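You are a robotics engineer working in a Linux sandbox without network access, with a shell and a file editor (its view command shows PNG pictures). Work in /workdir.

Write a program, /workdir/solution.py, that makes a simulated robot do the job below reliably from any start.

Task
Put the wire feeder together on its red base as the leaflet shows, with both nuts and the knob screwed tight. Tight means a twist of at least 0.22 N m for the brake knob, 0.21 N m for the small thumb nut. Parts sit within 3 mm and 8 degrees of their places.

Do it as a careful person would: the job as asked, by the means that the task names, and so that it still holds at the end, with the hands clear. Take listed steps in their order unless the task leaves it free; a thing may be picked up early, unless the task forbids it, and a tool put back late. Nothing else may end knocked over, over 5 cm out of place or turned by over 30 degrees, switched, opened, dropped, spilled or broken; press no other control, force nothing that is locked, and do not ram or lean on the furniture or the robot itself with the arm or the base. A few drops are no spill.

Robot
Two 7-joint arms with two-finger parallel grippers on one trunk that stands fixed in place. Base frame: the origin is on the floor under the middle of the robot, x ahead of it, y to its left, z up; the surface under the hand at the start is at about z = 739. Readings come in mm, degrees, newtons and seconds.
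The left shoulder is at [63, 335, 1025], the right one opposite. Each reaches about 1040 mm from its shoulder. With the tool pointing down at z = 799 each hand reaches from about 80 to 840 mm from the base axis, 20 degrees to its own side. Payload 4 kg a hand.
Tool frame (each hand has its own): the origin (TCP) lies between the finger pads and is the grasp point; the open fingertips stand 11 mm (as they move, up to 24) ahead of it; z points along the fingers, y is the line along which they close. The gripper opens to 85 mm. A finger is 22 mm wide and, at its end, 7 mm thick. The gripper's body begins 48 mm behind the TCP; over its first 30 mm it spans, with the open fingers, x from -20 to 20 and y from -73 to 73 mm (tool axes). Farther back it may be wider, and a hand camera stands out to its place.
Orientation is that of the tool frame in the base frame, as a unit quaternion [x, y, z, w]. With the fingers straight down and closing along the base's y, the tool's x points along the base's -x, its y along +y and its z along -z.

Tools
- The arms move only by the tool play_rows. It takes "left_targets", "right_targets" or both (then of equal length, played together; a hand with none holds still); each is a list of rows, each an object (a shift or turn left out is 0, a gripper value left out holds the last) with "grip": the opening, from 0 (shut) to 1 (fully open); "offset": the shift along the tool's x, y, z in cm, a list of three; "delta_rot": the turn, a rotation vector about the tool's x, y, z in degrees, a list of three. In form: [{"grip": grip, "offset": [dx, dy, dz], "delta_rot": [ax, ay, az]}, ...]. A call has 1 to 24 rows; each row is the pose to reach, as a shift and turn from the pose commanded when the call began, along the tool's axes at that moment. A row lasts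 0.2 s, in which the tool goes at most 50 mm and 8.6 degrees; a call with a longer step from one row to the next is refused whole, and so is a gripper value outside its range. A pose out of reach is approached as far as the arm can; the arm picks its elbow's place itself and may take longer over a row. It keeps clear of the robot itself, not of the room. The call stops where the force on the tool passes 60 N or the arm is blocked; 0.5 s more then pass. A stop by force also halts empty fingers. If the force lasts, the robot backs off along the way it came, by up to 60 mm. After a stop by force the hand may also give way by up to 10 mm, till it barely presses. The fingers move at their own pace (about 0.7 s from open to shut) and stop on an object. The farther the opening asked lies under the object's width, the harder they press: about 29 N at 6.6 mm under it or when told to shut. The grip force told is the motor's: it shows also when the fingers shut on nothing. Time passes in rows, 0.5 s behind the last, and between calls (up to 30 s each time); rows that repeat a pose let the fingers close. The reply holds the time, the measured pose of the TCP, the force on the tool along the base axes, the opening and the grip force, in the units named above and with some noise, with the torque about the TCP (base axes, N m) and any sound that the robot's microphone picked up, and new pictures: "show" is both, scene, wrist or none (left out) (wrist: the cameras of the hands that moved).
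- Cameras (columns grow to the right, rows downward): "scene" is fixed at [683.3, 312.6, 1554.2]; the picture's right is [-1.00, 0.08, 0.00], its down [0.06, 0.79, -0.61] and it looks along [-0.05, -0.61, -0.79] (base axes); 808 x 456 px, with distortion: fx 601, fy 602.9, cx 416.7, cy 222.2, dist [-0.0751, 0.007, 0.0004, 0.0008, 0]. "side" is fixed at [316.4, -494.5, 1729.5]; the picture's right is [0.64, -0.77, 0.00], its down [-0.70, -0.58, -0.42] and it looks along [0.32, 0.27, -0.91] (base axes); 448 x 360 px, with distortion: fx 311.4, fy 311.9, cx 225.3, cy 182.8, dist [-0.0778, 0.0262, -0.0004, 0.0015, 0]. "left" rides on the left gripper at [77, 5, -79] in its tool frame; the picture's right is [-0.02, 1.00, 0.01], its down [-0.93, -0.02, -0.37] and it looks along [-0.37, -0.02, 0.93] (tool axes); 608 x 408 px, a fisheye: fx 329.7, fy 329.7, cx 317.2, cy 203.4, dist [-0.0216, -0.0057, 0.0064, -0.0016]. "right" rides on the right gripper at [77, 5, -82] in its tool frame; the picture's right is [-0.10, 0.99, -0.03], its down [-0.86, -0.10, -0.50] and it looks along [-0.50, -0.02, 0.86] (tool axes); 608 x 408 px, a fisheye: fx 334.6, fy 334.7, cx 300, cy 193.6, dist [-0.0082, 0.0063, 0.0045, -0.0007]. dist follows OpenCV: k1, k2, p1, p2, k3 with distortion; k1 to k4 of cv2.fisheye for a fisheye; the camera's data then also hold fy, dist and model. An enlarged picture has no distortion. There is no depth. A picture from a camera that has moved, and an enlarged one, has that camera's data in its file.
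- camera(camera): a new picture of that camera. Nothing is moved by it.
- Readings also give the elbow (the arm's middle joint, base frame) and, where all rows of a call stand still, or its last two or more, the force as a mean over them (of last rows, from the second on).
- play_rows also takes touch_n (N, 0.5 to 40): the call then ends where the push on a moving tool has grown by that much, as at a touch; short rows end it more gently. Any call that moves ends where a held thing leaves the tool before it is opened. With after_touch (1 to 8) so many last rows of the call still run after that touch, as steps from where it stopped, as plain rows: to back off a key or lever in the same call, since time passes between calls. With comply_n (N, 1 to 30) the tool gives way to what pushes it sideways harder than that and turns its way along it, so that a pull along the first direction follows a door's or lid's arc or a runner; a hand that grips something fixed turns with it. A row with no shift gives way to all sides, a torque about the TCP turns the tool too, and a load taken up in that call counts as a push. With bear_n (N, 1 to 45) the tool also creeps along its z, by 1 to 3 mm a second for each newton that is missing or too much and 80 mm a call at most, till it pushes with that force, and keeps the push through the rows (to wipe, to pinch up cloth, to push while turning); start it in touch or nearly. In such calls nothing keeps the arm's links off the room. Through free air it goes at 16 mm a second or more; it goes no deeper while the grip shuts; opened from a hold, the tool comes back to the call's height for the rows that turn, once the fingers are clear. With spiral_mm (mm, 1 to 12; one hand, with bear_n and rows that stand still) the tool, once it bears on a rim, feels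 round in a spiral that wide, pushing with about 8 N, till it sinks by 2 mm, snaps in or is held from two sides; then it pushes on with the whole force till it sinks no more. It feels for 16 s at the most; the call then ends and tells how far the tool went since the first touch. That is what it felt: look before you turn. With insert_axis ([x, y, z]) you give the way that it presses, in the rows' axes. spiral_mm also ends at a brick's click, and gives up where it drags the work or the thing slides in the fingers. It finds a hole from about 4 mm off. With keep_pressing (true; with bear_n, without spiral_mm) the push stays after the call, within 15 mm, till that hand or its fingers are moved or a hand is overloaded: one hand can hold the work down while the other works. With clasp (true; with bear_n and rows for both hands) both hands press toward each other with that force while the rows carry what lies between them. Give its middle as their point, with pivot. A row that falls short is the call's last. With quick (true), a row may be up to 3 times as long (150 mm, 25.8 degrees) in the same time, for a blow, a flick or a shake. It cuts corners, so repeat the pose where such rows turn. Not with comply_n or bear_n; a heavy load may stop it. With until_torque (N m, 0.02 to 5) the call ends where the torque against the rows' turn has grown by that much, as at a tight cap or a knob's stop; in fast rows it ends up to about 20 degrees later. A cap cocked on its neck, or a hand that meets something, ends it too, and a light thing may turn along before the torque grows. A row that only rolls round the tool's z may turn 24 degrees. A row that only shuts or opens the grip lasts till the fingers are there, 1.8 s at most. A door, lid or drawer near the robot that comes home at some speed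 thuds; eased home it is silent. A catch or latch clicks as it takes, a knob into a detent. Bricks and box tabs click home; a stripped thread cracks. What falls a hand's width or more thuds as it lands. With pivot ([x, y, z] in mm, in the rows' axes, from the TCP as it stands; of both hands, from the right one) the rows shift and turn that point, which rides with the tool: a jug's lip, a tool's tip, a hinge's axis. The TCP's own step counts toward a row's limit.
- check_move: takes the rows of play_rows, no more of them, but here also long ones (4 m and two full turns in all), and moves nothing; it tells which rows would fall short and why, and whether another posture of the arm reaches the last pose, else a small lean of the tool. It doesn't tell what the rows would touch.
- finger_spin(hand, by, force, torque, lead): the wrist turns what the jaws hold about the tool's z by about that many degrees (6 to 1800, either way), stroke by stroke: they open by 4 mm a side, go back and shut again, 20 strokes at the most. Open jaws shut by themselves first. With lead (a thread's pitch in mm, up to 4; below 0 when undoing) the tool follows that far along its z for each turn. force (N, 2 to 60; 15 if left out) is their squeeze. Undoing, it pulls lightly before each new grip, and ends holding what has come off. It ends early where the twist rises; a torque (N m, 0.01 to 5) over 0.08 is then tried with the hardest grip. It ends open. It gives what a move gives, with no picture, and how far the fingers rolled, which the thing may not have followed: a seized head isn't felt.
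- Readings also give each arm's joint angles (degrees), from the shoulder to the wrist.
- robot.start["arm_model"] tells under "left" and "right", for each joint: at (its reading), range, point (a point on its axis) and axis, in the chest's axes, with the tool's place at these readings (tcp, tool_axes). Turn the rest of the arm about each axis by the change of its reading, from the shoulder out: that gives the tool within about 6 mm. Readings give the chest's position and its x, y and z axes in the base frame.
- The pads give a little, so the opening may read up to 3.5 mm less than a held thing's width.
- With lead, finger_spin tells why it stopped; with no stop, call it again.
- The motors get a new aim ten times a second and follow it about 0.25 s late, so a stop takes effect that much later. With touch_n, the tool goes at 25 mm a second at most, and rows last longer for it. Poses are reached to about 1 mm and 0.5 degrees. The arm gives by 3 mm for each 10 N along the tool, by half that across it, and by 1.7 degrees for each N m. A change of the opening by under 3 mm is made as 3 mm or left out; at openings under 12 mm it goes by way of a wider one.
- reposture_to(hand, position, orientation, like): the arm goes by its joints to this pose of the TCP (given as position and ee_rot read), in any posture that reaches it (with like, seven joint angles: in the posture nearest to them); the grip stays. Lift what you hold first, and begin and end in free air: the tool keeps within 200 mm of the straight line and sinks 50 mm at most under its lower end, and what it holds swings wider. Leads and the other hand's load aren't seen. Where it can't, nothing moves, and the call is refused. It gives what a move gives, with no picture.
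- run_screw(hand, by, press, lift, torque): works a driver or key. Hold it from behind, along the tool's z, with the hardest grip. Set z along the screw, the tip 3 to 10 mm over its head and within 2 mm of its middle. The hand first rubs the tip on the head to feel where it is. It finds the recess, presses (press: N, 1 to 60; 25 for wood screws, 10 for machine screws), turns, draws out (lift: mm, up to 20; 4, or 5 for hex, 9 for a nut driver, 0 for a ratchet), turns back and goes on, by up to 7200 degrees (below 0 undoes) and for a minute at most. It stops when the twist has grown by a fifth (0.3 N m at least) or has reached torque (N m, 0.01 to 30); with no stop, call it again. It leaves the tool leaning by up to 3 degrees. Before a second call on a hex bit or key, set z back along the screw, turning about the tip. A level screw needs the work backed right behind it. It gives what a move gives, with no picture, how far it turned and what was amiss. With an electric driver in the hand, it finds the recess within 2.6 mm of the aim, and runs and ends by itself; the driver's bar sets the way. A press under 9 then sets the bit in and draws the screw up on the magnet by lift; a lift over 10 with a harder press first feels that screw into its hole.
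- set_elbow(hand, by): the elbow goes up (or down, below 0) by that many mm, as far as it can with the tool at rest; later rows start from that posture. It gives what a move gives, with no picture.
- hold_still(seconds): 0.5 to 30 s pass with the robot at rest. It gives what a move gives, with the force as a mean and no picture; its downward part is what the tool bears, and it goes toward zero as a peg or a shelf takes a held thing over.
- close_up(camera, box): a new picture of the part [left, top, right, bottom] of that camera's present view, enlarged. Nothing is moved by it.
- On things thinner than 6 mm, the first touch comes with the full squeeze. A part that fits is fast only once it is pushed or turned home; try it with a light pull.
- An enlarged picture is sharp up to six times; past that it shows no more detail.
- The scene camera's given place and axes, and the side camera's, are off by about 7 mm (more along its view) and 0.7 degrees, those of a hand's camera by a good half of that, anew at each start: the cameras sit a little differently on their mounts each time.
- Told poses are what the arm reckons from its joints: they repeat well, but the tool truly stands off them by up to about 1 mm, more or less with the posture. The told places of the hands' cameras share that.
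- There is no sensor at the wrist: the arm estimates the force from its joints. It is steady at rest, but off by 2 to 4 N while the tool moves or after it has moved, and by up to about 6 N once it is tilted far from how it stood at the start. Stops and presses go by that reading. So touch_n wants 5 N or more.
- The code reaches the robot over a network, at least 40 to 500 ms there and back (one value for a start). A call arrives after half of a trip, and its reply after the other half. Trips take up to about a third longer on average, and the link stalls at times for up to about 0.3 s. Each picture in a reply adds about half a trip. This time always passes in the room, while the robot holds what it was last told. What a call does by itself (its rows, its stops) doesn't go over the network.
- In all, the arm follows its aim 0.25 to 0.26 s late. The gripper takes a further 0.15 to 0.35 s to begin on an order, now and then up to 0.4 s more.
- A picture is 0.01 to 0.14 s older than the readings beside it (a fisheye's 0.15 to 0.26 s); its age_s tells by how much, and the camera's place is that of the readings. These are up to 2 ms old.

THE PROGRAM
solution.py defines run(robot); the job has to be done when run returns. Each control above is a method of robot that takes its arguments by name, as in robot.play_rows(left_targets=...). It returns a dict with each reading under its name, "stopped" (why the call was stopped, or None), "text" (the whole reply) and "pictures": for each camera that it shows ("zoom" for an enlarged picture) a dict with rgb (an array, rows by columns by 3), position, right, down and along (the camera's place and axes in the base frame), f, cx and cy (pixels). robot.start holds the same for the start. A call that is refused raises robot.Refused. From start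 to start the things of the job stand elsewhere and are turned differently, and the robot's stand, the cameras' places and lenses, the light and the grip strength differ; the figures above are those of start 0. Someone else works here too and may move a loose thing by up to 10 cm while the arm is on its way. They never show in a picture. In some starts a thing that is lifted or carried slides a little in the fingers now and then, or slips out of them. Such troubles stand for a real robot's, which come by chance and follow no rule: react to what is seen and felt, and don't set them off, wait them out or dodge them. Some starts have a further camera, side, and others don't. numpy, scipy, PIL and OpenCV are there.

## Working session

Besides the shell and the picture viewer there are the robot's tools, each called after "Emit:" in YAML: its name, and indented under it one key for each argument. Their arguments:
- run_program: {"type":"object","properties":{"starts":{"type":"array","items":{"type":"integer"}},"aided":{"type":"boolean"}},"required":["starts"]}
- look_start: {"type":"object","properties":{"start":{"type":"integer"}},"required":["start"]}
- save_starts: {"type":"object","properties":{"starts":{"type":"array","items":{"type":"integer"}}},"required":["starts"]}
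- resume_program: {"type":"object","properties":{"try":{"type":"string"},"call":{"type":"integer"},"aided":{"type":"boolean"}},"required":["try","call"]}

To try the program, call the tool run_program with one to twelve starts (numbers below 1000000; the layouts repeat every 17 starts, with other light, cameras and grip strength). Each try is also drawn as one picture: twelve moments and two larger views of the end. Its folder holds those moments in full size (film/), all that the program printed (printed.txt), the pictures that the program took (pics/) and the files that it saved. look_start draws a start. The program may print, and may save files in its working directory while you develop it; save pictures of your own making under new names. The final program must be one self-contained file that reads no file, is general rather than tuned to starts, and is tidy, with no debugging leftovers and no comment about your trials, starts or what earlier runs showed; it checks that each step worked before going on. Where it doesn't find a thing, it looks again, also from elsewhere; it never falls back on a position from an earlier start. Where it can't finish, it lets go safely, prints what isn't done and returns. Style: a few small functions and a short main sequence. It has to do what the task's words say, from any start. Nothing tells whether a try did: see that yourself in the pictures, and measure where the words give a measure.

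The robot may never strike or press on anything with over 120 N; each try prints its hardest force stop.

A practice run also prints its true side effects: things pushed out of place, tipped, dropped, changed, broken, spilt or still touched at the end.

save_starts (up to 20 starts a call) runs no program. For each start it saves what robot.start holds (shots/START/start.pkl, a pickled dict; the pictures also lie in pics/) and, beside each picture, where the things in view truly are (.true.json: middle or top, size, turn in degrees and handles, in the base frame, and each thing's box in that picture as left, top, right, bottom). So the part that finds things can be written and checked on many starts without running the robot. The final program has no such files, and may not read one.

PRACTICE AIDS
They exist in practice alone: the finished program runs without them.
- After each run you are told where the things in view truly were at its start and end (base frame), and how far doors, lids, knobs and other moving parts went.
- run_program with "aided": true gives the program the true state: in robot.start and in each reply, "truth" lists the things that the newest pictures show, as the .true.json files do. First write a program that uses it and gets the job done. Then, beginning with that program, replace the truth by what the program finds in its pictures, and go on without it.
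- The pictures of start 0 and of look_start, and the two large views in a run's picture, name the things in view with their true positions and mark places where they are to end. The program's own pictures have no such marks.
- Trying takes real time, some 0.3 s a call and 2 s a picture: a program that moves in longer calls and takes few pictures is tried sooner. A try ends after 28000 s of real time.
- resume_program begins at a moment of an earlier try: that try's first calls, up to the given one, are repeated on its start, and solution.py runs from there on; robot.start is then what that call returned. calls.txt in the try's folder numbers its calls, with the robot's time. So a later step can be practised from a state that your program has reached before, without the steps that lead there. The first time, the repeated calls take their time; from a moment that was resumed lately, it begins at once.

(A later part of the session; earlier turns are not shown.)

Emit:
run_program:
  starts: [124,125,126,127,128,129,130,131,132,133,134,135]

```text
start 124: the program ran to its end; ended at 1800 s after 830 calls; force stops 0; side effects: none; picture: runs/050_start124/film.png
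truly, at the start (base frame, mm): feeder base middle [587.0, -121.0, 771.0], turned -95.0 degrees; cork brake ring middle [758.0, -41.0, 738.0], turned -60.0 degrees; feed spool middle [884.0, 82.0, 749.0], turned -144.0 degrees; wide pressure ring middle [580.0, -352.0, 738.0], turned -13.0 degrees; brass bush middle [697.0, 89.0, 739.0], turned 83.0 degrees; grooved roller middle [568.0, -490.0, 740.0], turned 8.0 degrees; brass bush middle [633.0, -363.0, 739.0], turned -91.0 degrees; grooved roller middle [776.0, -97.0, 740.0], turned 113.0 degrees; brass bush middle [641.0, -427.0, 739.0], turned -124.0 degrees; grooved roller middle [702.0, -333.0, 740.0], turned -163.0 degrees; brass bush middle [590.0, -436.0, 739.0], turned 25.0 degrees; grooved roller middle [442.0, -124.0, 740.0], turned -180.0 degrees; brass bush middle [523.0, -316.0, 739.0], turned 31.0 degrees; grooved roller middle [504.0, 21.0, 740.0], turned 124.0 degrees; wire guide middle [459.0, -77.0, 751.0], turned 179.0 degrees; wire guide middle [773.0, 36.0, 751.0], turned -77.0 degrees
truly, at the end (base frame, mm): feeder base middle [585.0, -119.0, 771.0], turned -96.0 degrees; cork brake ring middle [594.0, -23.0, 748.0], turned -56.0 degrees; feed spool middle [595.0, -24.0, 768.0], turned -92.0 degrees; wide pressure ring middle [594.0, -24.0, 788.0], turned 77.0 degrees; brass bush middle [589.0, -199.0, 749.0], turned 57.0 degrees; grooved roller middle [571.0, -136.0, 760.0], turned 37.0 degrees; brass bush middle [593.0, -158.0, 749.0], turned -75.0 degrees; grooved roller middle [589.0, -199.0, 760.0], turned 111.0 degrees; brass bush middle [568.0, -176.0, 749.0], turned -92.0 degrees; grooved roller middle [568.0, -176.0, 760.0], turned -132.0 degrees; brass bush middle [572.0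, -136.0, 749.0], turned 88.0 degrees; grooved roller middle [597.0, -118.0, 760.0], turned 174.0 degrees; brass bush middle [597.0, -118.0, 749.0], turned 55.0 degrees; grooved roller middle [593.0, -158.0, 760.0], turned -175.0 degrees; wire guide middle [589.0, -72.0, 761.0], turned -96.0 degrees; wire guide middle [573.0, -242.0, 761.0], turned -96.0 degrees
The feeder is put together and tight.

start 125: the program ran to its end; ended at 1802 s after 935 calls; force stops 0; side effects: none; picture: runs/050_start125/film.png
truly, at the start (base frame, mm): feeder base middle [483.0, -82.0, 788.0], turned 43.0 degrees; cork brake ring middle [828.0, -362.0, 753.0], turned 19.0 degrees; feed spool middle [580.0, 207.0, 765.0], turned -146.0 degrees; wide pressure ring middle [785.0, -318.0, 753.0], turned -79.0 degrees; brass bush middle [674.0, 292.0, 754.0], turned 102.0 degrees; grooved roller middle [632.0, -299.0, 755.0], turned 132.0 degrees; brass bush middle [757.0, 274.0, 754.0], turned 117.0 degrees; grooved roller middle [521.0, -297.0, 755.0], turned -161.0 degrees; brass bush middle [702.0, -395.0, 754.0], turned 167.0 degrees; grooved roller middle [566.0, 146.0, 755.0], turned 172.0 degrees; brass bush middle [559.0, -262.0, 754.0], turned 29.0 degrees; grooved roller middle [696.0, 177.0, 755.0], turned 16.0 degrees; brass bush middle [807.0, -206.0, 754.0], turned 74.0 degrees; grooved roller middle [728.0, -197.0, 755.0], turned -178.0 degrees; wire guide middle [763.0, 37.0, 767.0], turned 159.0 degrees; wire guide middle [746.0, -125.0, 767.0], turned 173.0 degrees
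truly, at the end (base frame, mm): feeder base middle [482.0, -81.0, 788.0], turned 43.0 degrees; cork brake ring middle [407.0, -151.0, 764.0], turned 81.0 degrees; feed spool middle [407.0, -151.0, 785.0], turned -164.0 degrees; wide pressure ring middle [407.0, -150.0, 806.0], turned 9.0 degrees; brass bush middle [536.0, -48.0, 765.0], turned 103.0 degrees; grooved roller middle [505.0, -77.0, 777.0], turned 153.0 degrees; brass bush middle [535.0, -14.0, 765.0], turned 83.0 degrees; grooved roller middle [472.0, -73.0, 777.0], turned 175.0 degrees; brass bush middle [504.0, -77.0, 765.0], turned 107.0 degrees; grooved roller middle [536.0, -47.0, 777.0], turned 154.0 degrees; brass bush middle [471.0, -74.0, 765.0], turned 81.0 degrees; grooved roller middle [535.0, -14.0, 777.0], turned 76.0 degrees; brass bush middle [503.0, -44.0, 765.0], turned 107.0 degrees; grooved roller middle [503.0, -44.0, 777.0], turned -129.0 degrees; wire guide middle [578.0, 8.0, 778.0], turned 43.0 degrees; wire guide middle [445.0, -115.0, 778.0], turned -137.0 degrees
Setback: the fingers did not get hold of the roller.
The feeder is put together and tight.

start 126: the program ran to its end; ended at 1957 s after 899 calls; force stops 0; side effects: none; picture: runs/050_start126/film.png
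truly, at the start (base frame, mm): feeder base middle [665.0, -55.0, 778.0], turned -72.0 degrees; cork brake ring middle [647.0, -253.0, 746.0], turned -174.0 degrees; feed spool middle [569.0, -107.0, 756.0], turned 140.0 degrees; wide pressure ring middle [640.0, 262.0, 746.0], turned -8.0 degrees; brass bush middle [437.0, 45.0, 746.0], turned -177.0 degrees; grooved roller middle [526.0, 212.0, 747.0], turned 59.0 degrees; brass bush middle [484.0, -168.0, 746.0], turned -48.0 degrees; grooved roller middle [518.0, -257.0, 747.0], turned 88.0 degrees; brass bush middle [589.0, -279.0, 746.0], turned 131.0 degrees; grooved roller middle [465.0, -128.0, 747.0], turned -173.0 degrees; brass bush middle [734.0, -207.0, 746.0], turned -73.0 degrees; grooved roller middle [893.0, -354.0, 747.0], turned -17.0 degrees; brass bush middle [764.0, -98.0, 746.0], turned -29.0 degrees; grooved roller middle [738.0, 240.0, 747.0], turned -143.0 degrees; wire guide middle [689.0, 208.0, 758.0], turned -120.0 degrees; wire guide middle [551.0, -10.0, 758.0], turned -121.0 degrees
truly, at the end (base frame, mm): feeder base middle [665.0, -55.0, 778.0], turned -72.0 degrees; cork brake ring middle [635.0, 38.0, 756.0], turned -167.0 degrees; feed spool middle [635.0, 37.0, 776.0], turned -180.0 degrees; wide pressure ring middle [634.0, 38.0, 796.0], turned 38.0 degrees; brass bush middle [688.0, -88.0, 756.0], turned 156.0 degrees; grooved roller middle [688.0, -88.0, 768.0], turned -44.0 degrees; brass bush middle [676.0, -49.0, 756.0], turned 2.0 degrees; grooved roller middle [659.0, -76.0, 768.0], turned 173.0 degrees; brass bush middle [660.0, -76.0, 756.0], turned -159.0 degrees; grooved roller middle [676.0, -49.0, 768.0], turned -178.0 degrees; brass bush middle [701.0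, -127.0, 756.0], turned -57.0 degrees; grooved roller middle [672.0, -115.0, 768.0], turned 97.0 degrees; brass bush middle [672.0, -115.0, 756.0], turned 0.0 degrees; grooved roller middle [700.0, -127.0, 768.0], turned 167.0 degrees; wire guide middle [704.0, -173.0, 769.0], turned 108.0 degrees; wire guide middle [650.0, -10.0, 769.0], turned -72.0 degrees
Setback: the brass bush is not where it was seen.
The feeder is put together and tight.

start 127: the program ran to its end; ended at 1781 s after 793 calls; force stops 0; side effects: none; picture: runs/050_start127/film.png
truly, at the start (base frame, mm): feeder base middle [553.0, -213.0, 772.0], turned -94.0 degrees; cork brake ring middle [560.0, -13.0, 741.0], turned -86.0 degrees; feed spool middle [451.0, -279.0, 751.0], turned -155.0 degrees; wide pressure ring middle [661.0, -210.0, 741.0], turned -18.0 degrees; brass bush middle [725.0, -205.0, 741.0], turned -96.0 degrees; grooved roller middle [719.0, -133.0, 742.0], turned -95.0 degrees; brass bush middle [750.0, -321.0, 741.0], turned -106.0 degrees; grooved roller middle [353.0, -519.0, 742.0], turned 114.0 degrees; brass bush middle [447.0, -507.0, 741.0], turned 89.0 degrees; grooved roller middle [378.0, 142.0, 742.0], turned 30.0 degrees; brass bush middle [736.0, -103.0, 741.0], turned -163.0 degrees; grooved roller middle [423.0, -380.0, 742.0], turned -24.0 degrees; brass bush middle [509.0, -532.0, 741.0], turned -46.0 degrees; grooved roller middle [664.0, 12.0, 742.0], turned 70.0 degrees; wire guide middle [698.0, -83.0, 753.0], turned -108.0 degrees; wire guide middle [687.0, -329.0, 753.0], turned -4.0 degrees
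truly, at the end (base frame, mm): feeder base middle [551.0, -212.0, 772.0], turned -94.0 degrees; cork brake ring middle [558.0, -118.0, 751.0], turned -93.0 degrees; feed spool middle [558.0, -118.0, 770.0], turned -125.0 degrees; wide pressure ring middle [558.0, -118.0, 790.0], turned 60.0 degrees; brass bush middle [557.0, -290.0, 751.0], turned 135.0 degrees; grooved roller middle [536.0, -269.0, 762.0], turned -6.0 degrees; grooved roller middle [563.0, -211.0, 762.0], turned 140.0 degrees; brass bush middle [563.0, -210.0, 751.0], turned 122.0 degrees; grooved roller middle [560.0, -251.0, 762.0], turned -103.0 degrees; brass bush middle [536.0, -269.0, 751.0], turned -167.0 degrees; grooved roller middle [539.0, -229.0, 762.0], turned 0.0 degrees; brass bush middle [539.0, -229.0, 751.0], turned 26.0 degrees; grooved roller middle [557.0, -291.0, 762.0], turned 4.0 degrees; wire guide middle [543.0, -334.0, 763.0], turned -94.0 degrees; wire guide middle [555.0, -166.0, 763.0], turned 86.0 degrees; roller cover middle [545.0, -249.0, 773.0], turned -94.0 degrees
Setback: the fingers did not get hold of the brass bush.
The feeder is put together and tight.

start 128: the program ran to its end; ended at 1861 s after 853 calls; force stops 0; side effects: none; picture: runs/050_start128/film.png
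truly, at the start (base frame, mm): feeder base middle [624.0, -157.0, 769.0], turned -110.0 degrees; cork brake ring middle [770.0, 198.0, 737.0], turned 9.0 degrees; feed spool middle [495.0, 183.0, 748.0], turned -151.0 degrees; wide pressure ring middle [600.0, -421.0, 737.0], turned 39.0 degrees; brass bush middle [634.0, 140.0, 738.0], turned 26.0 degrees; grooved roller middle [690.0, 196.0, 739.0], turned 176.0 degrees; brass bush middle [796.0, -299.0, 738.0], turned -90.0 degrees; grooved roller middle [460.0, -396.0, 739.0], turned -104.0 degrees; brass bush middle [723.0, -371.0, 738.0], turned 15.0 degrees; grooved roller middle [769.0, -127.0, 739.0], turned 52.0 degrees; brass bush middle [788.0, -167.0, 738.0], turned 21.0 degrees; grooved roller middle [458.0, -282.0, 739.0], turned -70.0 degrees; brass bush middle [598.0, -377.0, 738.0], turned -148.0 degrees; grooved roller middle [672.0, -373.0, 739.0], turned 143.0 degrees; wire guide middle [463.0, 35.0, 750.0], turned -76.0 degrees; wire guide middle [574.0, 41.0, 750.0], turned 30.0 degrees
truly, at the end (base frame, mm): feeder base middle [623.0, -156.0, 769.0], turned -111.0 degrees; cork brake ring middle [657.0, -68.0, 747.0], turned -6.0 degrees; feed spool middle [657.0, -68.0, 766.0], turned 179.0 degrees; wide pressure ring middle [657.0, -69.0, 786.0], turned 127.0 degrees; brass bush middle [592.0, -205.0, 748.0], turned -3.0 degrees; grooved roller middle [606.0, -232.0, 759.0], turned 93.0 degrees; grooved roller middle [606.0, -168.0, 759.0], turned -38.0 degrees; brass bush middle [606.0, -168.0, 748.0], turned 61.0 degrees; grooved roller middle [591.0, -205.0, 759.0], turned 87.0 degrees; brass bush middle [606.0, -232.0, 748.0], turned 22.0 degrees; grooved roller middle [634.0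, -158.0, 759.0], turned -72.0 degrees; brass bush middle [635.0, -158.0, 748.0], turned -65.0 degrees; grooved roller middle [620.0, -195.0, 759.0], turned -127.0 degrees; wire guide middle [640.0, -113.0, 760.0], turned -111.0 degrees; wire guide middle [579.0, -268.0, 760.0], turned 69.0 degrees; roller cover middle [606.0, -189.0, 769.0], turned -111.0 degrees
The feeder is put together and tight.

start 129: the program ran to its end; ended at 1875 s after 972 calls; force stops 0; side effects: none; picture: runs/050_start129/film.png
truly, at the start (base frame, mm): feeder base middle [599.0, -156.0, 774.0], turned 0.0 degrees; cork brake ring middle [577.0, -390.0, 740.0], turned 39.0 degrees; feed spool middle [759.0, 174.0, 751.0], turned -4.0 degrees; wide pressure ring middle [813.0, -311.0, 740.0], turned -177.0 degrees; brass bush middle [811.0, -152.0, 740.0], turned -136.0 degrees; grooved roller middle [752.0, -39.0, 741.0], turned 39.0 degrees; brass bush middle [684.0, -297.0, 740.0], turned -105.0 degrees; grooved roller middle [576.0, 122.0, 741.0], turned -174.0 degrees; brass bush middle [441.0, -306.0, 740.0], turned 85.0 degrees; grooved roller middle [599.0, -47.0, 741.0], turned -169.0 degrees; brass bush middle [409.0, 57.0, 740.0], turned -131.0 degrees; grooved roller middle [504.0, -350.0, 741.0], turned 162.0 degrees; brass bush middle [558.0, 21.0, 740.0], turned 46.0 degrees; grooved roller middle [639.0, -247.0, 741.0], turned 127.0 degrees; wire guide middle [612.0, 69.0, 753.0], turned 178.0 degrees; wire guide middle [706.0, 136.0, 753.0], turned 1.0 degrees
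truly, at the end (base frame, mm): feeder base middle [598.0, -156.0, 774.0], turned 0.0 degrees; cork brake ring middle [498.0, -156.0, 750.0], turned 61.0 degrees; feed spool middle [498.0, -156.0, 771.0], turned -30.0 degrees; wide pressure ring middle [498.0, -156.0, 792.0], turned -105.0 degrees; grooved roller middle [682.0, -144.0, 763.0], turned 73.0 degrees; brass bush middle [660.0, -169.0, 751.0], turned -111.0 degrees; grooved roller middle [661.0, -168.0, 763.0], turned 104.0 degrees; brass bush middle [596.0, -144.0, 751.0], turned 95.0 degrees; grooved roller middle [638.0, -144.0, 763.0], turned -175.0 degrees; brass bush middle [618.0, -169.0, 751.0], turned -177.0 degrees; grooved roller middle [596.0, -143.0, 763.0], turned -103.0 degrees; brass bush middle [638.0, -143.0, 751.0], turned 33.0 degrees; grooved roller middle [618.0, -169.0, 763.0], turned 74.0 degrees; wire guide middle [549.0, -156.0, 764.0], turned 180.0 degrees; wire guide middle [729.0, -156.0, 764.0], turned 0.0 degrees; roller cover middle [639.0, -161.0, 774.0], turned 0.0 degrees
Setback: the cover is not in the fingers.
Setback: the thumb nut is not in the fingers.
The feeder is put together and tight.

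start 130: the program ran to its end; ended at 2535 s after 1223 calls; force stops 0; side effects: none; picture: runs/050_start130/film.png
truly, at the start (base frame, mm): feeder base middle [595.0, -152.0, 769.0], turned -97.0 degrees; cork brake ring middle [731.0, -130.0, 736.0], turned -93.0 degrees; feed spool middle [512.0, 157.0, 747.0], turned 9.0 degrees; wide pressure ring middle [421.0, -22.0, 736.0], turned -124.0 degrees; brass bush middle [500.0, -282.0, 737.0], turned 24.0 degrees; grooved roller middle [774.0, -474.0, 738.0], turned 5.0 degrees; brass bush middle [434.0, -178.0, 737.0], turned 44.0 degrees; grooved roller middle [753.0, -306.0, 738.0], turned 87.0 degrees; brass bush middle [447.0, -327.0, 737.0], turned -178.0 degrees; grooved roller middle [750.0, -82.0, 738.0], turned 69.0 degrees; brass bush middle [803.0, -509.0, 737.0], turned -36.0 degrees; grooved roller middle [829.0, 90.0, 738.0], turned 104.0 degrees; brass bush middle [627.0, -477.0, 737.0], turned -88.0 degrees; grooved roller middle [721.0, -387.0, 738.0], turned -114.0 degrees; wire guide middle [770.0, 82.0, 749.0], turned 29.0 degrees; wire guide middle [449.0, -89.0, 749.0], turned 180.0 degrees
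truly, at the end (base frame, mm): feeder base middle [594.0, -152.0, 769.0], turned -97.0 degrees; cork brake ring middle [731.0, -130.0, 736.0], turned -93.0 degrees; feed spool middle [512.0, 157.0, 747.0], turned 9.0 degrees; wide pressure ring middle [421.0, -22.0, 736.0], turned -124.0 degrees; brass bush middle [601.0, -191.0, 747.0], turned 24.0 degrees; grooved roller middle [601.0, -191.0, 759.0], turned 112.0 degrees; brass bush middle [580.0, -168.0, 747.0], turned 72.0 degrees; grooved roller middle [580.0, -168.0, 759.0], turned 11.0 degrees; brass bush middle [606.0, -150.0, 747.0], turned -153.0 degrees; grooved roller middle [575.0, -209.0, 759.0], turned 84.0 degrees; brass bush middle [596.0, -232.0, 747.0], turned -15.0 degrees; grooved roller middle [595.0, -232.0, 759.0], turned 46.0 degrees; brass bush middle [575.0, -209.0, 747.0], turned -52.0 degrees; grooved roller middle [606.0, -151.0, 759.0], turned -84.0 degrees; wire guide middle [579.0, -275.0, 760.0], turned 83.0 degrees; wire guide middle [601.0, -104.0, 760.0], turned -97.0 degrees
Setback: the arm was stopped: stopped (right hand): the held thing left the tool; the commanded pose is now the measured one.
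Setback: the thumb nut is not in the fingers.
Setback: the hand cannot get at the thumb nut.
Setback: the hand cannot get at the thumb nut.
Setback: the hand cannot get at the thumb nut.
Setback: the hand cannot get at the thumb nut.
Setback: the hand cannot get at the thumb nut.
Setback: the hand cannot get at the thumb nut.
Setback: the hand cannot get at the thumb nut.
Setback: the hand cannot get at the thumb nut.
Setback: the hand cannot get at the thumb nut.
Giving up: the thumb nut could not be fitted.
Not done: thumb nut, cork ring, spool, pressure ring, brake knob

start 131: the program ran to its end; ended at 1882 s after 892 calls; force stops 0; side effects: none; picture: runs/050_start131/film.png
truly, at the start (base frame, mm): feeder base middle [621.0, -288.0, 779.0], turned -107.0 degrees; cork brake ring middle [514.0, -336.0, 749.0], turned -32.0 degrees; feed spool middle [756.0, -158.0, 759.0], turned -20.0 degrees; wide pressure ring middle [527.0, -87.0, 749.0], turned 65.0 degrees; brass bush middle [476.0, -474.0, 749.0], turned 149.0 degrees; grooved roller middle [695.0, -564.0, 750.0], turned -90.0 degrees; brass bush middle [792.0, -631.0, 749.0], turned -127.0 degrees; grooved roller middle [670.0, -660.0, 750.0], turned 156.0 degrees; brass bush middle [716.0, -256.0, 749.0], turned 94.0 degrees; grooved roller middle [473.0, -378.0, 750.0], turned -118.0 degrees; brass bush middle [738.0, -13.0, 749.0], turned -6.0 degrees; grooved roller middle [652.0, -10.0, 750.0], turned 84.0 degrees; brass bush middle [452.0, -321.0, 749.0], turned -121.0 degrees; grooved roller middle [565.0, -622.0, 750.0], turned 96.0 degrees; wire guide middle [847.0, -142.0, 760.0], turned -88.0 degrees; wire guide middle [728.0, -347.0, 760.0], turned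 157.0 degrees
truly, at the end (base frame, mm): feeder base middle [621.0, -287.0, 779.0], turned -107.0 degrees; cork brake ring middle [648.0, -201.0, 758.0], turned -6.0 degrees; feed spool middle [647.0, -202.0, 776.0], turned 0.0 degrees; wide pressure ring middle [648.0, -202.0, 795.0], turned 114.0 degrees; brass bush middle [605.0, -300.0, 759.0], turned -146.0 degrees; grooved roller middle [594.0, -336.0, 769.0], turned -11.0 degrees; brass bush middle [609.0, -360.0, 759.0], turned 38.0 degrees; grooved roller middle [609.0, -360.0, 769.0], turned 145.0 degrees; grooved roller middle [632.0, -288.0, 769.0], turned -114.0 degrees; brass bush middle [594.0, -336.0, 759.0], turned -16.0 degrees; grooved roller middle [620.0, -324.0, 769.0], turned 141.0 degrees; brass bush middle [632.0, -288.0, 759.0], turned -107.0 degrees; grooved roller middle [606.0, -300.0, 769.0], turned 64.0 degrees; wire guide middle [587.0, -397.0, 770.0], turned -107.0 degrees; wire guide middle [634.0, -245.0, 770.0], turned -107.0 degrees; roller cover middle [607.0, -320.0, 779.0], turned -107.0 degrees
Setback: the arm was stopped: stopped (right hand): the held thing left the tool; the commanded pose is now the measured one.
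The feeder is put together and tight.

start 132: the program ran to its end; ended at 1677 s after 862 calls; force stops 0; side effects: none; picture: runs/050_start132/film.png
truly, at the start (base frame, mm): feeder base middle [649.0, -310.0, 772.0], turned -90.0 degrees; cork brake ring middle [778.0, -357.0, 738.0], turned -106.0 degrees; feed spool middle [960.0, -97.0, 750.0], turned 124.0 degrees; wide pressure ring middle [854.0, -673.0, 738.0], turned 126.0 degrees; brass bush middle [480.0, -493.0, 739.0], turned -15.0 degrees; grooved roller middle [624.0, -563.0, 740.0], turned -124.0 degrees; brass bush middle [763.0, -123.0, 739.0], turned 63.0 degrees; grooved roller middle [623.0, -498.0, 740.0], turned -109.0 degrees; brass bush middle [731.0, -513.0, 739.0], turned -147.0 degrees; grooved roller middle [851.0, -93.0, 740.0], turned -100.0 degrees; brass bush middle [560.0, -506.0, 739.0], turned 2.0 degrees; grooved roller middle [754.0, -305.0, 740.0], turned -18.0 degrees; brass bush middle [625.0, -680.0, 739.0], turned 108.0 degrees; grooved roller middle [556.0, -471.0, 740.0], turned -101.0 degrees; wire guide middle [726.0, -460.0, 752.0], turned -9.0 degrees; wire guide middle [501.0, -158.0, 752.0], turned -44.0 degrees
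truly, at the end (base frame, mm): feeder base middle [649.0, -310.0, 772.0], turned -90.0 degrees; cork brake ring middle [651.0, -209.0, 749.0], turned -105.0 degrees; feed spool middle [651.0, -209.0, 770.0], turned 152.0 degrees; wide pressure ring middle [650.0, -209.0, 791.0], turned -157.0 degrees; brass bush middle [662.0, -307.0, 750.0], turned 8.0 degrees; grooved roller middle [662.0, -351.0, 761.0], turned -117.0 degrees; brass bush middle [661.0, -393.0, 750.0], turned 47.0 degrees; grooved roller middle [637.0, -329.0, 761.0], turned -46.0 degrees; brass bush middle [637.0, -371.0, 750.0], turned -73.0 degrees; grooved roller middle [661.0, -393.0, 761.0], turned -140.0 degrees; brass bush middle [637.0, -329.0, 750.0], turned 28.0 degrees; grooved roller middle [637.0, -371.0, 761.0], turned 36.0 degrees; brass bush middle [662.0, -350.0, 750.0], turned 144.0 degrees; grooved roller middle [662.0, -307.0, 761.0], turned -86.0 degrees; wire guide middle [648.0, -440.0, 762.0], turned -90.0 degrees; wire guide middle [650.0, -261.0, 762.0], turned -90.0 degrees
Setback: the spool is not where it was seen.
The feeder is put together and tight.

start 133: the program ran to its end; ended at 911 s after 504 calls; force stops 0; side effects: pressed on wallx- with the arm or base; picture: runs/050_start133/film.png
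truly, at the start (base frame, mm): feeder base middle [622.0, -200.0, 774.0], turned -92.0 degrees; cork brake ring middle [792.0, -69.0, 742.0], turned -101.0 degrees; feed spool middle [761.0, 22.0, 752.0], turned 112.0 degrees; wide pressure ring middle [535.0, -269.0, 742.0], turned -52.0 degrees; brass bush middle [585.0, -369.0, 742.0], turned 124.0 degrees; grooved roller middle [867.0, 93.0, 743.0], turned -135.0 degrees; brass bush middle [418.0, -378.0, 742.0], turned -125.0 degrees; grooved roller middle [644.0, -426.0, 743.0], turned 44.0 degrees; brass bush middle [640.0, -469.0, 742.0], turned -134.0 degrees; grooved roller middle [559.0, 86.0, 743.0], turned -121.0 degrees; brass bush middle [456.0, -362.0, 742.0], turned -59.0 degrees; grooved roller middle [505.0, -81.0, 743.0], turned -22.0 degrees; brass bush middle [436.0, 22.0, 742.0], turned 51.0 degrees; grooved roller middle [881.0, -475.0, 743.0], turned 136.0 degrees; wire guide middle [516.0, 12.0, 755.0], turned 112.0 degrees; wire guide middle [737.0, -391.0, 755.0], turned -9.0 degrees
truly, at the end (base frame, mm): feeder base middle [622.0, -200.0, 774.0], turned -92.0 degrees; cork brake ring middle [792.0, -69.0, 742.0], turned -101.0 degrees; feed spool middle [761.0, 22.0, 752.0], turned 112.0 degrees; wide pressure ring middle [535.0, -269.0, 742.0], turned -52.0 degrees; brass bush middle [608.0, -259.0, 752.0], turned -123.0 degrees; grooved roller middle [632.0, -281.0, 764.0], turned 162.0 degrees; brass bush middle [634.0, -197.0, 752.0], turned -106.0 degrees; grooved roller middle [610.0, -217.0, 764.0], turned 127.0 degrees; brass bush middle [632.0, -281.0, 752.0], turned -54.0 degrees; grooved roller middle [633.0, -240.0, 764.0], turned 94.0 degrees; brass bush middle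 [610.0, -217.0, 752.0], turned 6.0 degrees; grooved roller middle [634.0, -197.0, 764.0], turned -40.0 degrees; brass bush middle [633.0, -239.0, 752.0], turned 19.0 degrees; grooved roller middle [608.0, -259.0, 764.0], turned -161.0 degrees; wire guide middle [624.0, -151.0, 765.0], turned 88.0 degrees; wire guide middle [618.0, -326.0, 765.0], turned 88.0 degrees
Setback: the arm was stopped: stopped (right hand): the held thing left the tool; the commanded pose is now the measured one.
Setback: the arm was stopped: stopped (right hand): the arm was blocked (upper arm on something outside); the commanded pose is now the measured one.
Setback: the arm was stopped: stopped (right hand): the arm was blocked (upper arm on something outside); the commanded pose is now the measured one.
Setback: the arm was stopped: stopped (right hand): the arm was blocked (upper arm on something outside); the commanded pose is now the measured one.
Setback: the arm was stopped: stopped (right hand): the arm was blocked (upper arm on something outside); the commanded pose is now the measured one.
Setback: the arm was stopped: stopped (right hand): the arm was blocked (upper arm on something outside); the commanded pose is now the measured one.
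Setback: the arm was stopped: stopped (right hand): the arm was blocked (upper arm on something outside); the commanded pose is now the measured one.
Setback: the arm was stopped: stopped (right hand): the arm was blocked (upper arm on something outside); the commanded pose is now the measured one.
Setback: the arm was stopped: stopped (right hand): the arm was blocked (upper arm on something outside); the commanded pose is now the measured one.
Setback: the arm was stopped: stopped (right hand): the arm was blocked (upper arm on something outside); the commanded pose is now the measured one.
Giving up: the thumb nut could not be fitted.
Not done: thumb nut, thumb nut, cork ring, spool, pressure ring, brake knob

start 134: the program ran to its end; ended at 1530 s after 765 calls; force stops 0; side effects: none; picture: runs/050_start134/film.png
truly, at the start (base frame, mm): feeder base middle [622.0, -194.0, 783.0], turned -89.0 degrees; cork brake ring middle [868.0, 70.0, 750.0], turned -14.0 degrees; feed spool middle [557.0, 120.0, 761.0], turned -83.0 degrees; wide pressure ring middle [525.0, 28.0, 750.0], turned -109.0 degrees; brass bush middle [771.0, -392.0, 751.0], turned 45.0 degrees; grooved roller middle [477.0, -132.0, 752.0], turned 80.0 degrees; brass bush middle [715.0, -47.0, 751.0], turned -92.0 degrees; grooved roller middle [597.0, -3.0, 752.0], turned -26.0 degrees; brass bush middle [397.0, -416.0, 751.0], turned 85.0 degrees; grooved roller middle [705.0, -155.0, 752.0], turned 114.0 degrees; brass bush middle [681.0, -422.0, 751.0], turned -87.0 degrees; grooved roller middle [461.0, -233.0, 752.0], turned -175.0 degrees; brass bush middle [653.0, -376.0, 751.0], turned 100.0 degrees; grooved roller middle [598.0, -483.0, 752.0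], turned 152.0 degrees; wire guide middle [520.0, -116.0, 763.0], turned 168.0 degrees; wire guide middle [659.0, 35.0, 763.0], turned -87.0 degrees
truly, at the end (base frame, mm): feeder base middle [622.0, -194.0, 783.0], turned -89.0 degrees; cork brake ring middle [620.0, -96.0, 761.0], turned 11.0 degrees; feed spool middle [621.0, -96.0, 781.0], turned -83.0 degrees; wide pressure ring middle [621.0, -96.0, 801.0], turned -72.0 degrees; brass bush middle [612.0, -253.0, 761.0], turned -68.0 degrees; grooved roller middle [611.0, -212.0, 773.0], turned 133.0 degrees; brass bush middle [636.0, -274.0, 761.0], turned -114.0 degrees; grooved roller middle [612.0, -253.0, 773.0], turned 20.0 degrees; brass bush middle [635.0, -191.0, 761.0], turned 62.0 degrees; grooved roller middle [636.0, -274.0, 773.0], turned 71.0 degrees; brass bush middle [635.0, -233.0, 761.0], turned -64.0 degrees; grooved roller middle [635.0, -191.0, 773.0], turned -174.0 degrees; brass bush middle [611.0, -212.0, 761.0], turned 167.0 degrees; grooved roller middle [635.0, -232.0, 773.0], turned 94.0 degrees; wire guide middle [622.0, -146.0, 774.0], turned -89.0 degrees; wire guide middle [625.0, -320.0, 774.0], turned -89.0 degrees
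The feeder is put together and tight.

start 135: the program ran to its end; ended at 1645 s after 858 calls; force stops 0; side effects: none; picture: runs/050_start135/film.png
truly, at the start (base frame, mm): feeder base middle [549.0, -204.0, 783.0], turned -75.0 degrees; cork brake ring middle [612.0, -484.0, 750.0], turned 115.0 degrees; feed spool middle [637.0, -35.0, 761.0], turned -16.0 degrees; wide pressure ring middle [674.0, -201.0, 750.0], turned -37.0 degrees; brass bush middle [744.0, -85.0, 750.0], turned -162.0 degrees; grooved roller middle [697.0, 96.0, 751.0], turned 32.0 degrees; brass bush middle [522.0, 118.0, 750.0], turned -119.0 degrees; grooved roller middle [667.0, -286.0, 751.0], turned 56.0 degrees; brass bush middle [628.0, -428.0, 750.0], turned 64.0 degrees; grooved roller middle [567.0, -446.0, 751.0], turned 150.0 degrees; brass bush middle [478.0, -528.0, 750.0], turned -45.0 degrees; grooved roller middle [744.0, -188.0, 751.0], turned -24.0 degrees; brass bush middle [748.0, -429.0, 750.0], turned -30.0 degrees; grooved roller middle [389.0, -80.0, 751.0], turned 1.0 degrees; wire guide middle [712.0, -280.0, 763.0], turned -142.0 degrees; wire guide middle [723.0, 24.0, 763.0], turned 4.0 degrees
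truly, at the end (base frame, mm): feeder base middle [548.0, -204.0, 783.0], turned -75.0 degrees; cork brake ring middle [524.0, -107.0, 760.0], turned 149.0 degrees; feed spool middle [524.0, -108.0, 781.0], turned 12.0 degrees; wide pressure ring middle [523.0, -108.0, 801.0], turned 41.0 degrees; brass bush middle [581.0, -279.0, 761.0], turned 165.0 degrees; grooved roller middle [581.0, -279.0, 772.0], turned -13.0 degrees; brass bush middle [570.0, -239.0, 761.0], turned -148.0 degrees; grooved roller middle [570.0, -239.0, 772.0], turned -5.0 degrees; brass bush middle [542.0, -225.0, 761.0], turned 33.0 degrees; grooved roller middle [541.0, -224.0, 772.0], turned -105.0 degrees; brass bush middle [560.0, -198.0, 761.0], turned -82.0 degrees; grooved roller middle [552.0, -265.0, 772.0], turned -77.0 degrees; brass bush middle [552.0, -265.0, 761.0], turned 165.0 degrees; grooved roller middle [560.0, -198.0, 772.0], turned -21.0 degrees; wire guide middle [536.0, -156.0, 773.0], turned -75.0 degrees; wire guide middle [581.0, -327.0, 773.0], turned -75.0 degrees
Setback: the cover is not where it was seen.
The feeder is put together and tight.
```

```bash
cd /workdir && md5sum solution.py && ls runs | tail -15 && wc -l src/*.py && cat runs/050_start130/printed.txt && echo ---- && cat runs/050_start133/printed.txt && ls runs/050_start133
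```

```text
7c4cc554c90d245239ccbcc2b3a970ed  solution.py
048_start111
048_start114
049_start111
050_start124
050_start125
050_start126
050_start127
050_start128
050_start129
050_start130
050_start131
050_start132
050_start133
050_start134
050_start135
  101 src/10_geometry.py
  112 src/20_kit.py
  175 src/30_view.py
  176 src/40_hand.py
   75 src/50_base.py
   91 src/60_room.py
   81 src/70_parts.py
  206 src/80_bench.py
  240 src/90_planning.py
  233 src/92_handling.py
   57 src/99_main.py
 1547 total
Setback: the arm was stopped: stopped (right hand): the held thing left the tool; the commanded pose is now the measured one.
Setback: the thumb nut is not in the fingers.
Setback: the hand cannot get at the thumb nut.
Setback: the hand cannot get at the thumb nut.
Setback: the hand cannot get at the thumb nut.
Setback: the hand cannot get at the thumb nut.
Setback: the hand cannot get at the thumb nut.
Setback: the hand cannot get at the thumb nut.
Setback: the hand cannot get at the thumb nut.
Setback: the hand cannot get at the thumb nut.
Setback: the hand cannot get at the thumb nut.
Giving up: the thumb nut could not be fitted.
Not done: thumb nut, cork ring, spool, pressure ring, brake knob
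----
Setback: the arm was stopped: stopped (right hand): the held thing left the tool; the commanded pose is now the measured one.
Setback: the arm was stopped: stopped (right hand): the arm was blocked (upper arm on something outside); the commanded pose is now the measured one.
Setback: the arm was stopped: stopped (right hand): the arm was blocked (upper arm on something outside); the commanded pose is now the measured one.
Setback: the arm was stopped: stopped (right hand): the arm was blocked (upper arm on something outside); the commanded pose is now the measured one.
Setback: the arm was stopped: stopped (right hand): the arm was blocked (upper arm on something outside); the commanded pose is now the measured one.
Setback: the arm was stopped: stopped (right hand): the arm was blocked (upper arm on something outside); the commanded pose is now the measured one.
Setback: the arm was stopped: stopped (right hand): the arm was blocked (upper arm on something outside); the commanded pose is now the measured one.
Setback: the arm was stopped: stopped (right hand): the arm was blocked (upper arm on something outside); the commanded pose is now the measured one.
Setback: the arm was stopped: stopped (right hand): the arm was blocked (upper arm on something outside); the commanded pose is now the measured one.
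Setback: the arm was stopped: stopped (right hand): the arm was blocked (upper arm on something outside); the commanded pose is now the measured one.
Giving up: the thumb nut could not be fitted.
Not done: thumb nut, thumb nut, cork ring, spool, pressure ring, brake knob
calls.txt
film
film.png
pics
printed.txt
solution.py
```

```bash
cd /workdir && cat src/40_hand.py src/99_main.py
```

```text
# ---------------------------------------------------------------- the arms

UPPER_ARM, FOREARM, WRIST_TO_TCP = 420.8, 314.4, 309.5
FULLY_OPEN = 85.0
ELBOW_ROOM = 150.0


def fingertip(width):
    """How far ahead of the TCP the fingertips are at this opening."""
    return math.sqrt(57.5 ** 2 - (min(width, FULLY_OPEN) / 2 - 5.5) ** 2) - 33.1


def finger_blocks(width):
    w, tip = width / 2, fingertip(width)
    link = block((-14, 14), (w, w + 31), (-68 - w / 2, tip - 38))
    link[2::4, 1] = 66
    one = [block((-11, 11), (w, w + 7), (tip - 38, tip)), block((-8, 8), (w + 7, w + 13), (tip - 38, tip - 6)),
           link, block((-14, 14), (40, 66), (-90, -68 - w / 2)), block((-20, 20), (0, 40), (-90, -48))]
    return one + [solid * (1, -1, 1) for solid in one]


@functools.cache
def hand_points(width):
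    """Points all over the fingers, the gripper's body, its cameras and the wrist."""
    boxes = [block((-54, -32), (-20, 20), (-119, -81)), block((38, 100), (-19, 19), (-120, -78)), block((38, 76), (-47, 47), (-168, -133))]
    body = lathe(*((38 if z > -200 else 43 if z > -250 else 52, z) for z in range(-340, -89, 10)))[::2]
    return np.concatenate([body] + [filled(solid, np.interp(solid[:, 2].mean(), (-70, 0), (10, 3.5))) for solid in finger_blocks(width) + boxes])


class Hand:
    def __init__(self, robot, side):
        self.robot, self.side, self.sign = robot, side, 1 if side == "left" else -1
        self.shoulder = np.array([60.0, 330.0 * self.sign, robot.start["chest position"][2]])
        self.senses, self.wall = np.array([-self.sign, 1] + [self.sign, 1] * 2 + [self.sign]), np.array([0, 0, math.inf])
        self.note(robot.start)
        self.aim, self.tried = self.T, []
        place = (330, 520, 1100) if side == "left" else (380, -230, 1100)
        self.rest = tool_pose(place, self.outward(place))
        self.lens = robot.start["pictures"][side]
        self.mount = inv(self.T) @ camera_pose(self.lens)
        self.correction, self.doubt, self.tint = np.eye(4), 7.0, np.ones(3)

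    def note(self, reply):
        self.T = pose(reply[self.side + "_position"])
        self.T[:3, :3] = Rotation.from_quat(reply[self.side + "_ee_rot"]).as_matrix()
        self.width, self.joints = reply[self.side + "_width"], np.array(reply[self.side + "_joint angles"])
        self.stopped = reply["stopped"]

    def posture(self, T):
        """The joint angles for a tool pose, with the elbow up or leaning in from the wall; None if it is out of reach."""
        arm = moved(T, (0, 0, -WRIST_TO_TCP)) - self.shoulder
        span = norm(arm)
        if not 360 < span < 726:
            return None
        spread = math.acos((UPPER_ARM ** 2 + span ** 2 - FOREARM ** 2) / (2 * UPPER_ARM * span))
        elbow = math.degrees(math.acos((span ** 2 - UPPER_ARM ** 2 - FOREARM ** 2) / (2 * UPPER_ARM * FOREARM)))
        upper = pose(self.shoulder, (0, 0, bearing(arm))) @ pose(turn=(0, math.degrees(math.acos(arm[2] / span) - spread), 0))
        lack = ELBOW_ROOM - self.wall @ (*moved(upper, (0, 0, UPPER_ARM))[:2], 1)
        if lack > 0:
            lean = math.asin(min(lack / (UPPER_ARM * math.sin(spread)), 0.9))
            upper = nudged(upper, turn=self.sign * math.degrees(lean) * arm / span)
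        wrist = roll_bend_roll(inv(upper @ pose(turn=(0, elbow, 0))) @ T @ pose(turn=(0, 0, 180)))
        joints = np.array([*roll_bend_roll(upper), elbow, *wrist])
        return joints * self.senses if (abs(joints) <= (90, 120, 90, 140, 90, 110, 150)).all() else None

    def can_glide(self, poses):
        """Whether the arm goes straight through these poses without swinging its wrist, and so its elbow, round."""
        postures = [self.posture(T) for T in poses]
        return all(joints is not None for joints in postures) and np.ptp(postures, axis=0)[4] < 25

    def tool_at(self, joints):
        a, b, c, d, e, f, g = joints * self.senses
        T = pose(self.shoulder)
        for roll, bend, length in ((a, b, UPPER_ARM), (c, d, FOREARM), (e, f, WRIST_TO_TCP)):
            T = T @ pose(turn=(0, 0, roll)) @ pose(turn=(0, bend, 0)) @ pose((0, 0, length))
        return T @ pose(turn=(0, 0, g + 180))

    def outward(self, point):
        return bearing(np.asarray(point)[:2] - self.shoulder[:2])

    def drawn_back(self, T, z, reach, straighten):
        """The pose raised to at least z, brought within `reach` of the shoulder and rid of a share of its tilt."""
        arm, tilt = T[:2, 3] - self.shoulder[:2], np.degrees(np.cross(T[:3, 2], (0, 0, 1)))
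        return nudged(T, (*(unit(arm) * min(0, reach - norm(arm))), max(0, z - T[2, 3])), -straighten * tilt)

    def sweep(self, start, end):
        """The tool's poses between two postures."""
        count = math.ceil((abs(end - start) * (1, 1, 1, 1, 0.5, 0.5, 0.15)).max() / 1.5)
        return map(self.tool_at, np.linspace(start, end, count + 1)[1:])

    def route(self, joints, goal, is_free, splits=3):
        """Poses through which the arm can swing from this posture to the goal; None if it finds none."""
        start, end = self.tool_at(joints), self.posture(goal)
        if end is None or not is_free(goal):
            return None
        if all(T[2, 3] > min(start[2, 3], goal[2, 3]) - 25 and is_free(T) for T in self.sweep(joints, end)):
            return [goal]
        straight, swung = start @ pose(*np.divide(way_between(start, goal), 2)), self.tool_at((joints + end) / 2)
        for middle in (straight, lifted(swung, straight[2, 3] - swung[2, 3])) if splits else ():
            first = self.route(joints, middle, is_free, splits - 1)
            if second := first and self.route(self.posture(middle), goal, is_free, splits - 1):
                return first + second
        return None

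    def swing_to(self, T, splits=2):
        """A long move, made by the joints so that the elbow stays up and off the walls."""
        joints = self.posture(T)
        if joints is None or splits < 0:
            raise Setback("the arm finds no way")
        try:
            self.note(self.robot.reposture_to(hand=self.side, position=T[:3, 3].tolist(), like=joints.tolist(),
                                              orientation=Rotation.from_matrix(T[:3, :3]).as_quat().tolist()))
        except self.robot.Refused:
            self.swing_to(self.tool_at((self.joints + joints) / 2), splits - 1)
            self.swing_to(T, splits - 1)
        self.aim = self.T if self.stopped else T
        if self.stopped:
            raise Setback(f"the arm was stopped: {self.stopped}")

    def park(self):
        self.swing_to(self.rest)

    def play(self, rows, **options):
        self.note(self.robot.play_rows(**{self.side + "_targets": rows}, **options))
        step = pose(10 * np.array(rows[-1].get("offset", (0, 0, 0))), rows[-1].get("delta_rot", (0, 0, 0)))
        self.aim = self.T if self.stopped else self.aim @ step

    def glide_to(self, T, step=25.0, rest=0, **options):
        """A straight move by `step` mm a row, with `rest` rows of standstill at its end."""
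        shift, turn = way_between(self.aim, T)
        count = max(math.ceil(max(norm(shift) / step, norm(turn) / 6)), 1)
        shares = np.minimum(np.arange(1, count + rest + 1) / count, 1)
        self.play([{"offset": (shift * s / 10).round(2).tolist(), "delta_rot": (turn * s).round(1).tolist()}
                   for s in shares[:24]], **options)
        if len(shares) > 24 and not self.stopped:
            self.glide_to(T, step, rest, **options)

    def level_to(self, z, **options):
        self.glide_to(lifted(self.aim, z - self.aim[2, 3]), **options)

    def feel_for_hole(self):
        """Feels round in a spiral, pressing lightly; True if the tool sank."""
        before = self.T[2, 3]
        self.play([{}] * 10, bear_n=8, spiral_mm=2)
        self.aim = nudged(self.aim, (self.T - self.aim)[:3, 3])
        return self.T[2, 3] < before - 1.5

    def keep_elbow_in(self):
        """Raises the elbow again once it has sagged toward the wall, as it does when the tool is rolled to and fro."""
        if self.joints[2] < -20:
            self.note(self.robot.set_elbow(hand=self.side, by=150))

    def grip(self, width):
        """Opens or shuts the fingers; a part that turns between them may end the first call early."""
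        for _ in range(2):
            self.play([{"grip": min(float(width) / FULLY_OPEN, 1.0)}])
            if not self.stopped:
                break

    def look(self, points, margin):
        """An enlarged picture of these points and a margin round them, taken once the arm is at rest."""
        self.note(self.robot.hold_still(seconds=0.5))
        p = moved(inv(self.T @ self.mount @ self.correction), np.atleast_2d(points))
        size, f = np.array(self.lens["rgb"].shape[1::-1]), self.lens["f"]
        uv = (self.lens["cx"], self.lens["cy"]) + f * unit(p[:, :2]) * np.arccos(unit(p)[:, 2:])
        middle = np.clip((uv.min(0) + uv.max(0)) / 2, 20, size - 20)
        half = np.min([np.ptp(uv, axis=0) / 2 + f * math.atan2(margin, norm(p.mean(0))), middle, size - middle], 0)
        box = np.r_[middle - half, middle + half].astype(int).tolist()
        return View(self, self.robot.close_up(camera=self.side, box=box)["pictures"]["zoom"])

    def viewpoint(self, target, distance, heading, tilt):
        """The tool pose that has the target this far from the camera, in the part of its view free of fingers."""
        T = tool_pose(target, heading, tilt)
        return T @ pose(-self.mount[:3, 3] - distance * unit(np.array([-0.22, 0, 1])))


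# ---------------------------------------------------------------- the job

ATTEMPTS = 10


def free_hand(bench):
    """Draws the hand up after a setback; what it still holds is set down on the table."""
    hand = bench.hand
    hand.level_to(max(hand.aim[2, 3], TABLE_GUESS + 120), step=5, rest=2, touch_n=15)
    if not bench.holding:
        bench.hold = None
    elif placed := next(set_downs(bench, bench.obstacles(), bench.hold), None):
        set_down(bench, placed)
    else:
        raise Setback("there is no room to set it down")


def persist(bench, kind, place):
    """One step of the leaflet, begun anew with a fresh look after each setback."""
    for attempt in range(ATTEMPTS):
        try:
            if attempt or bench.base is None:
                mishap = bench.hand.T[:3, 3]
                free_hand(bench)
                bench.survey(variant=attempt // 2)
                bench.look_closer(kind)
                if lacks(bench.loose + bench.fitted, kind):
                    bench.hunt(kind, mishap)
            return fit_part(bench, kind, place)
        except Setback as setback:
            print(f"Setback: {setback}.")
    raise Setback(f"the {kind.name} could not be fitted")


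def withdraw(bench):
    hand = bench.hand
    with contextlib.suppress(Setback):
        free_hand(bench)
    if bench.holding:
        hand.level_to(TABLE_GUESS, step=5, touch_n=8)
        let_go(bench, hand.width + 10, 2 * HOVER)
    with contextlib.suppress(Setback):
        bench.retire()


def run(robot):
    bench = Bench(Hand(robot, "right"))
    not_done = [(kind, place) for kind in LEAFLET for place in kind.places]
    try:
        Hand(robot, "left").park()
        for step in list(not_done):
            if persist(bench, *step):
                not_done.remove(step)
    except Setback as setback:
        print(f"Giving up: {setback}.")
    withdraw(bench)
    print("Not done: " + ", ".join(kind.name for kind, _ in not_done) if not_done else "The feeder is put together and tight.")
```

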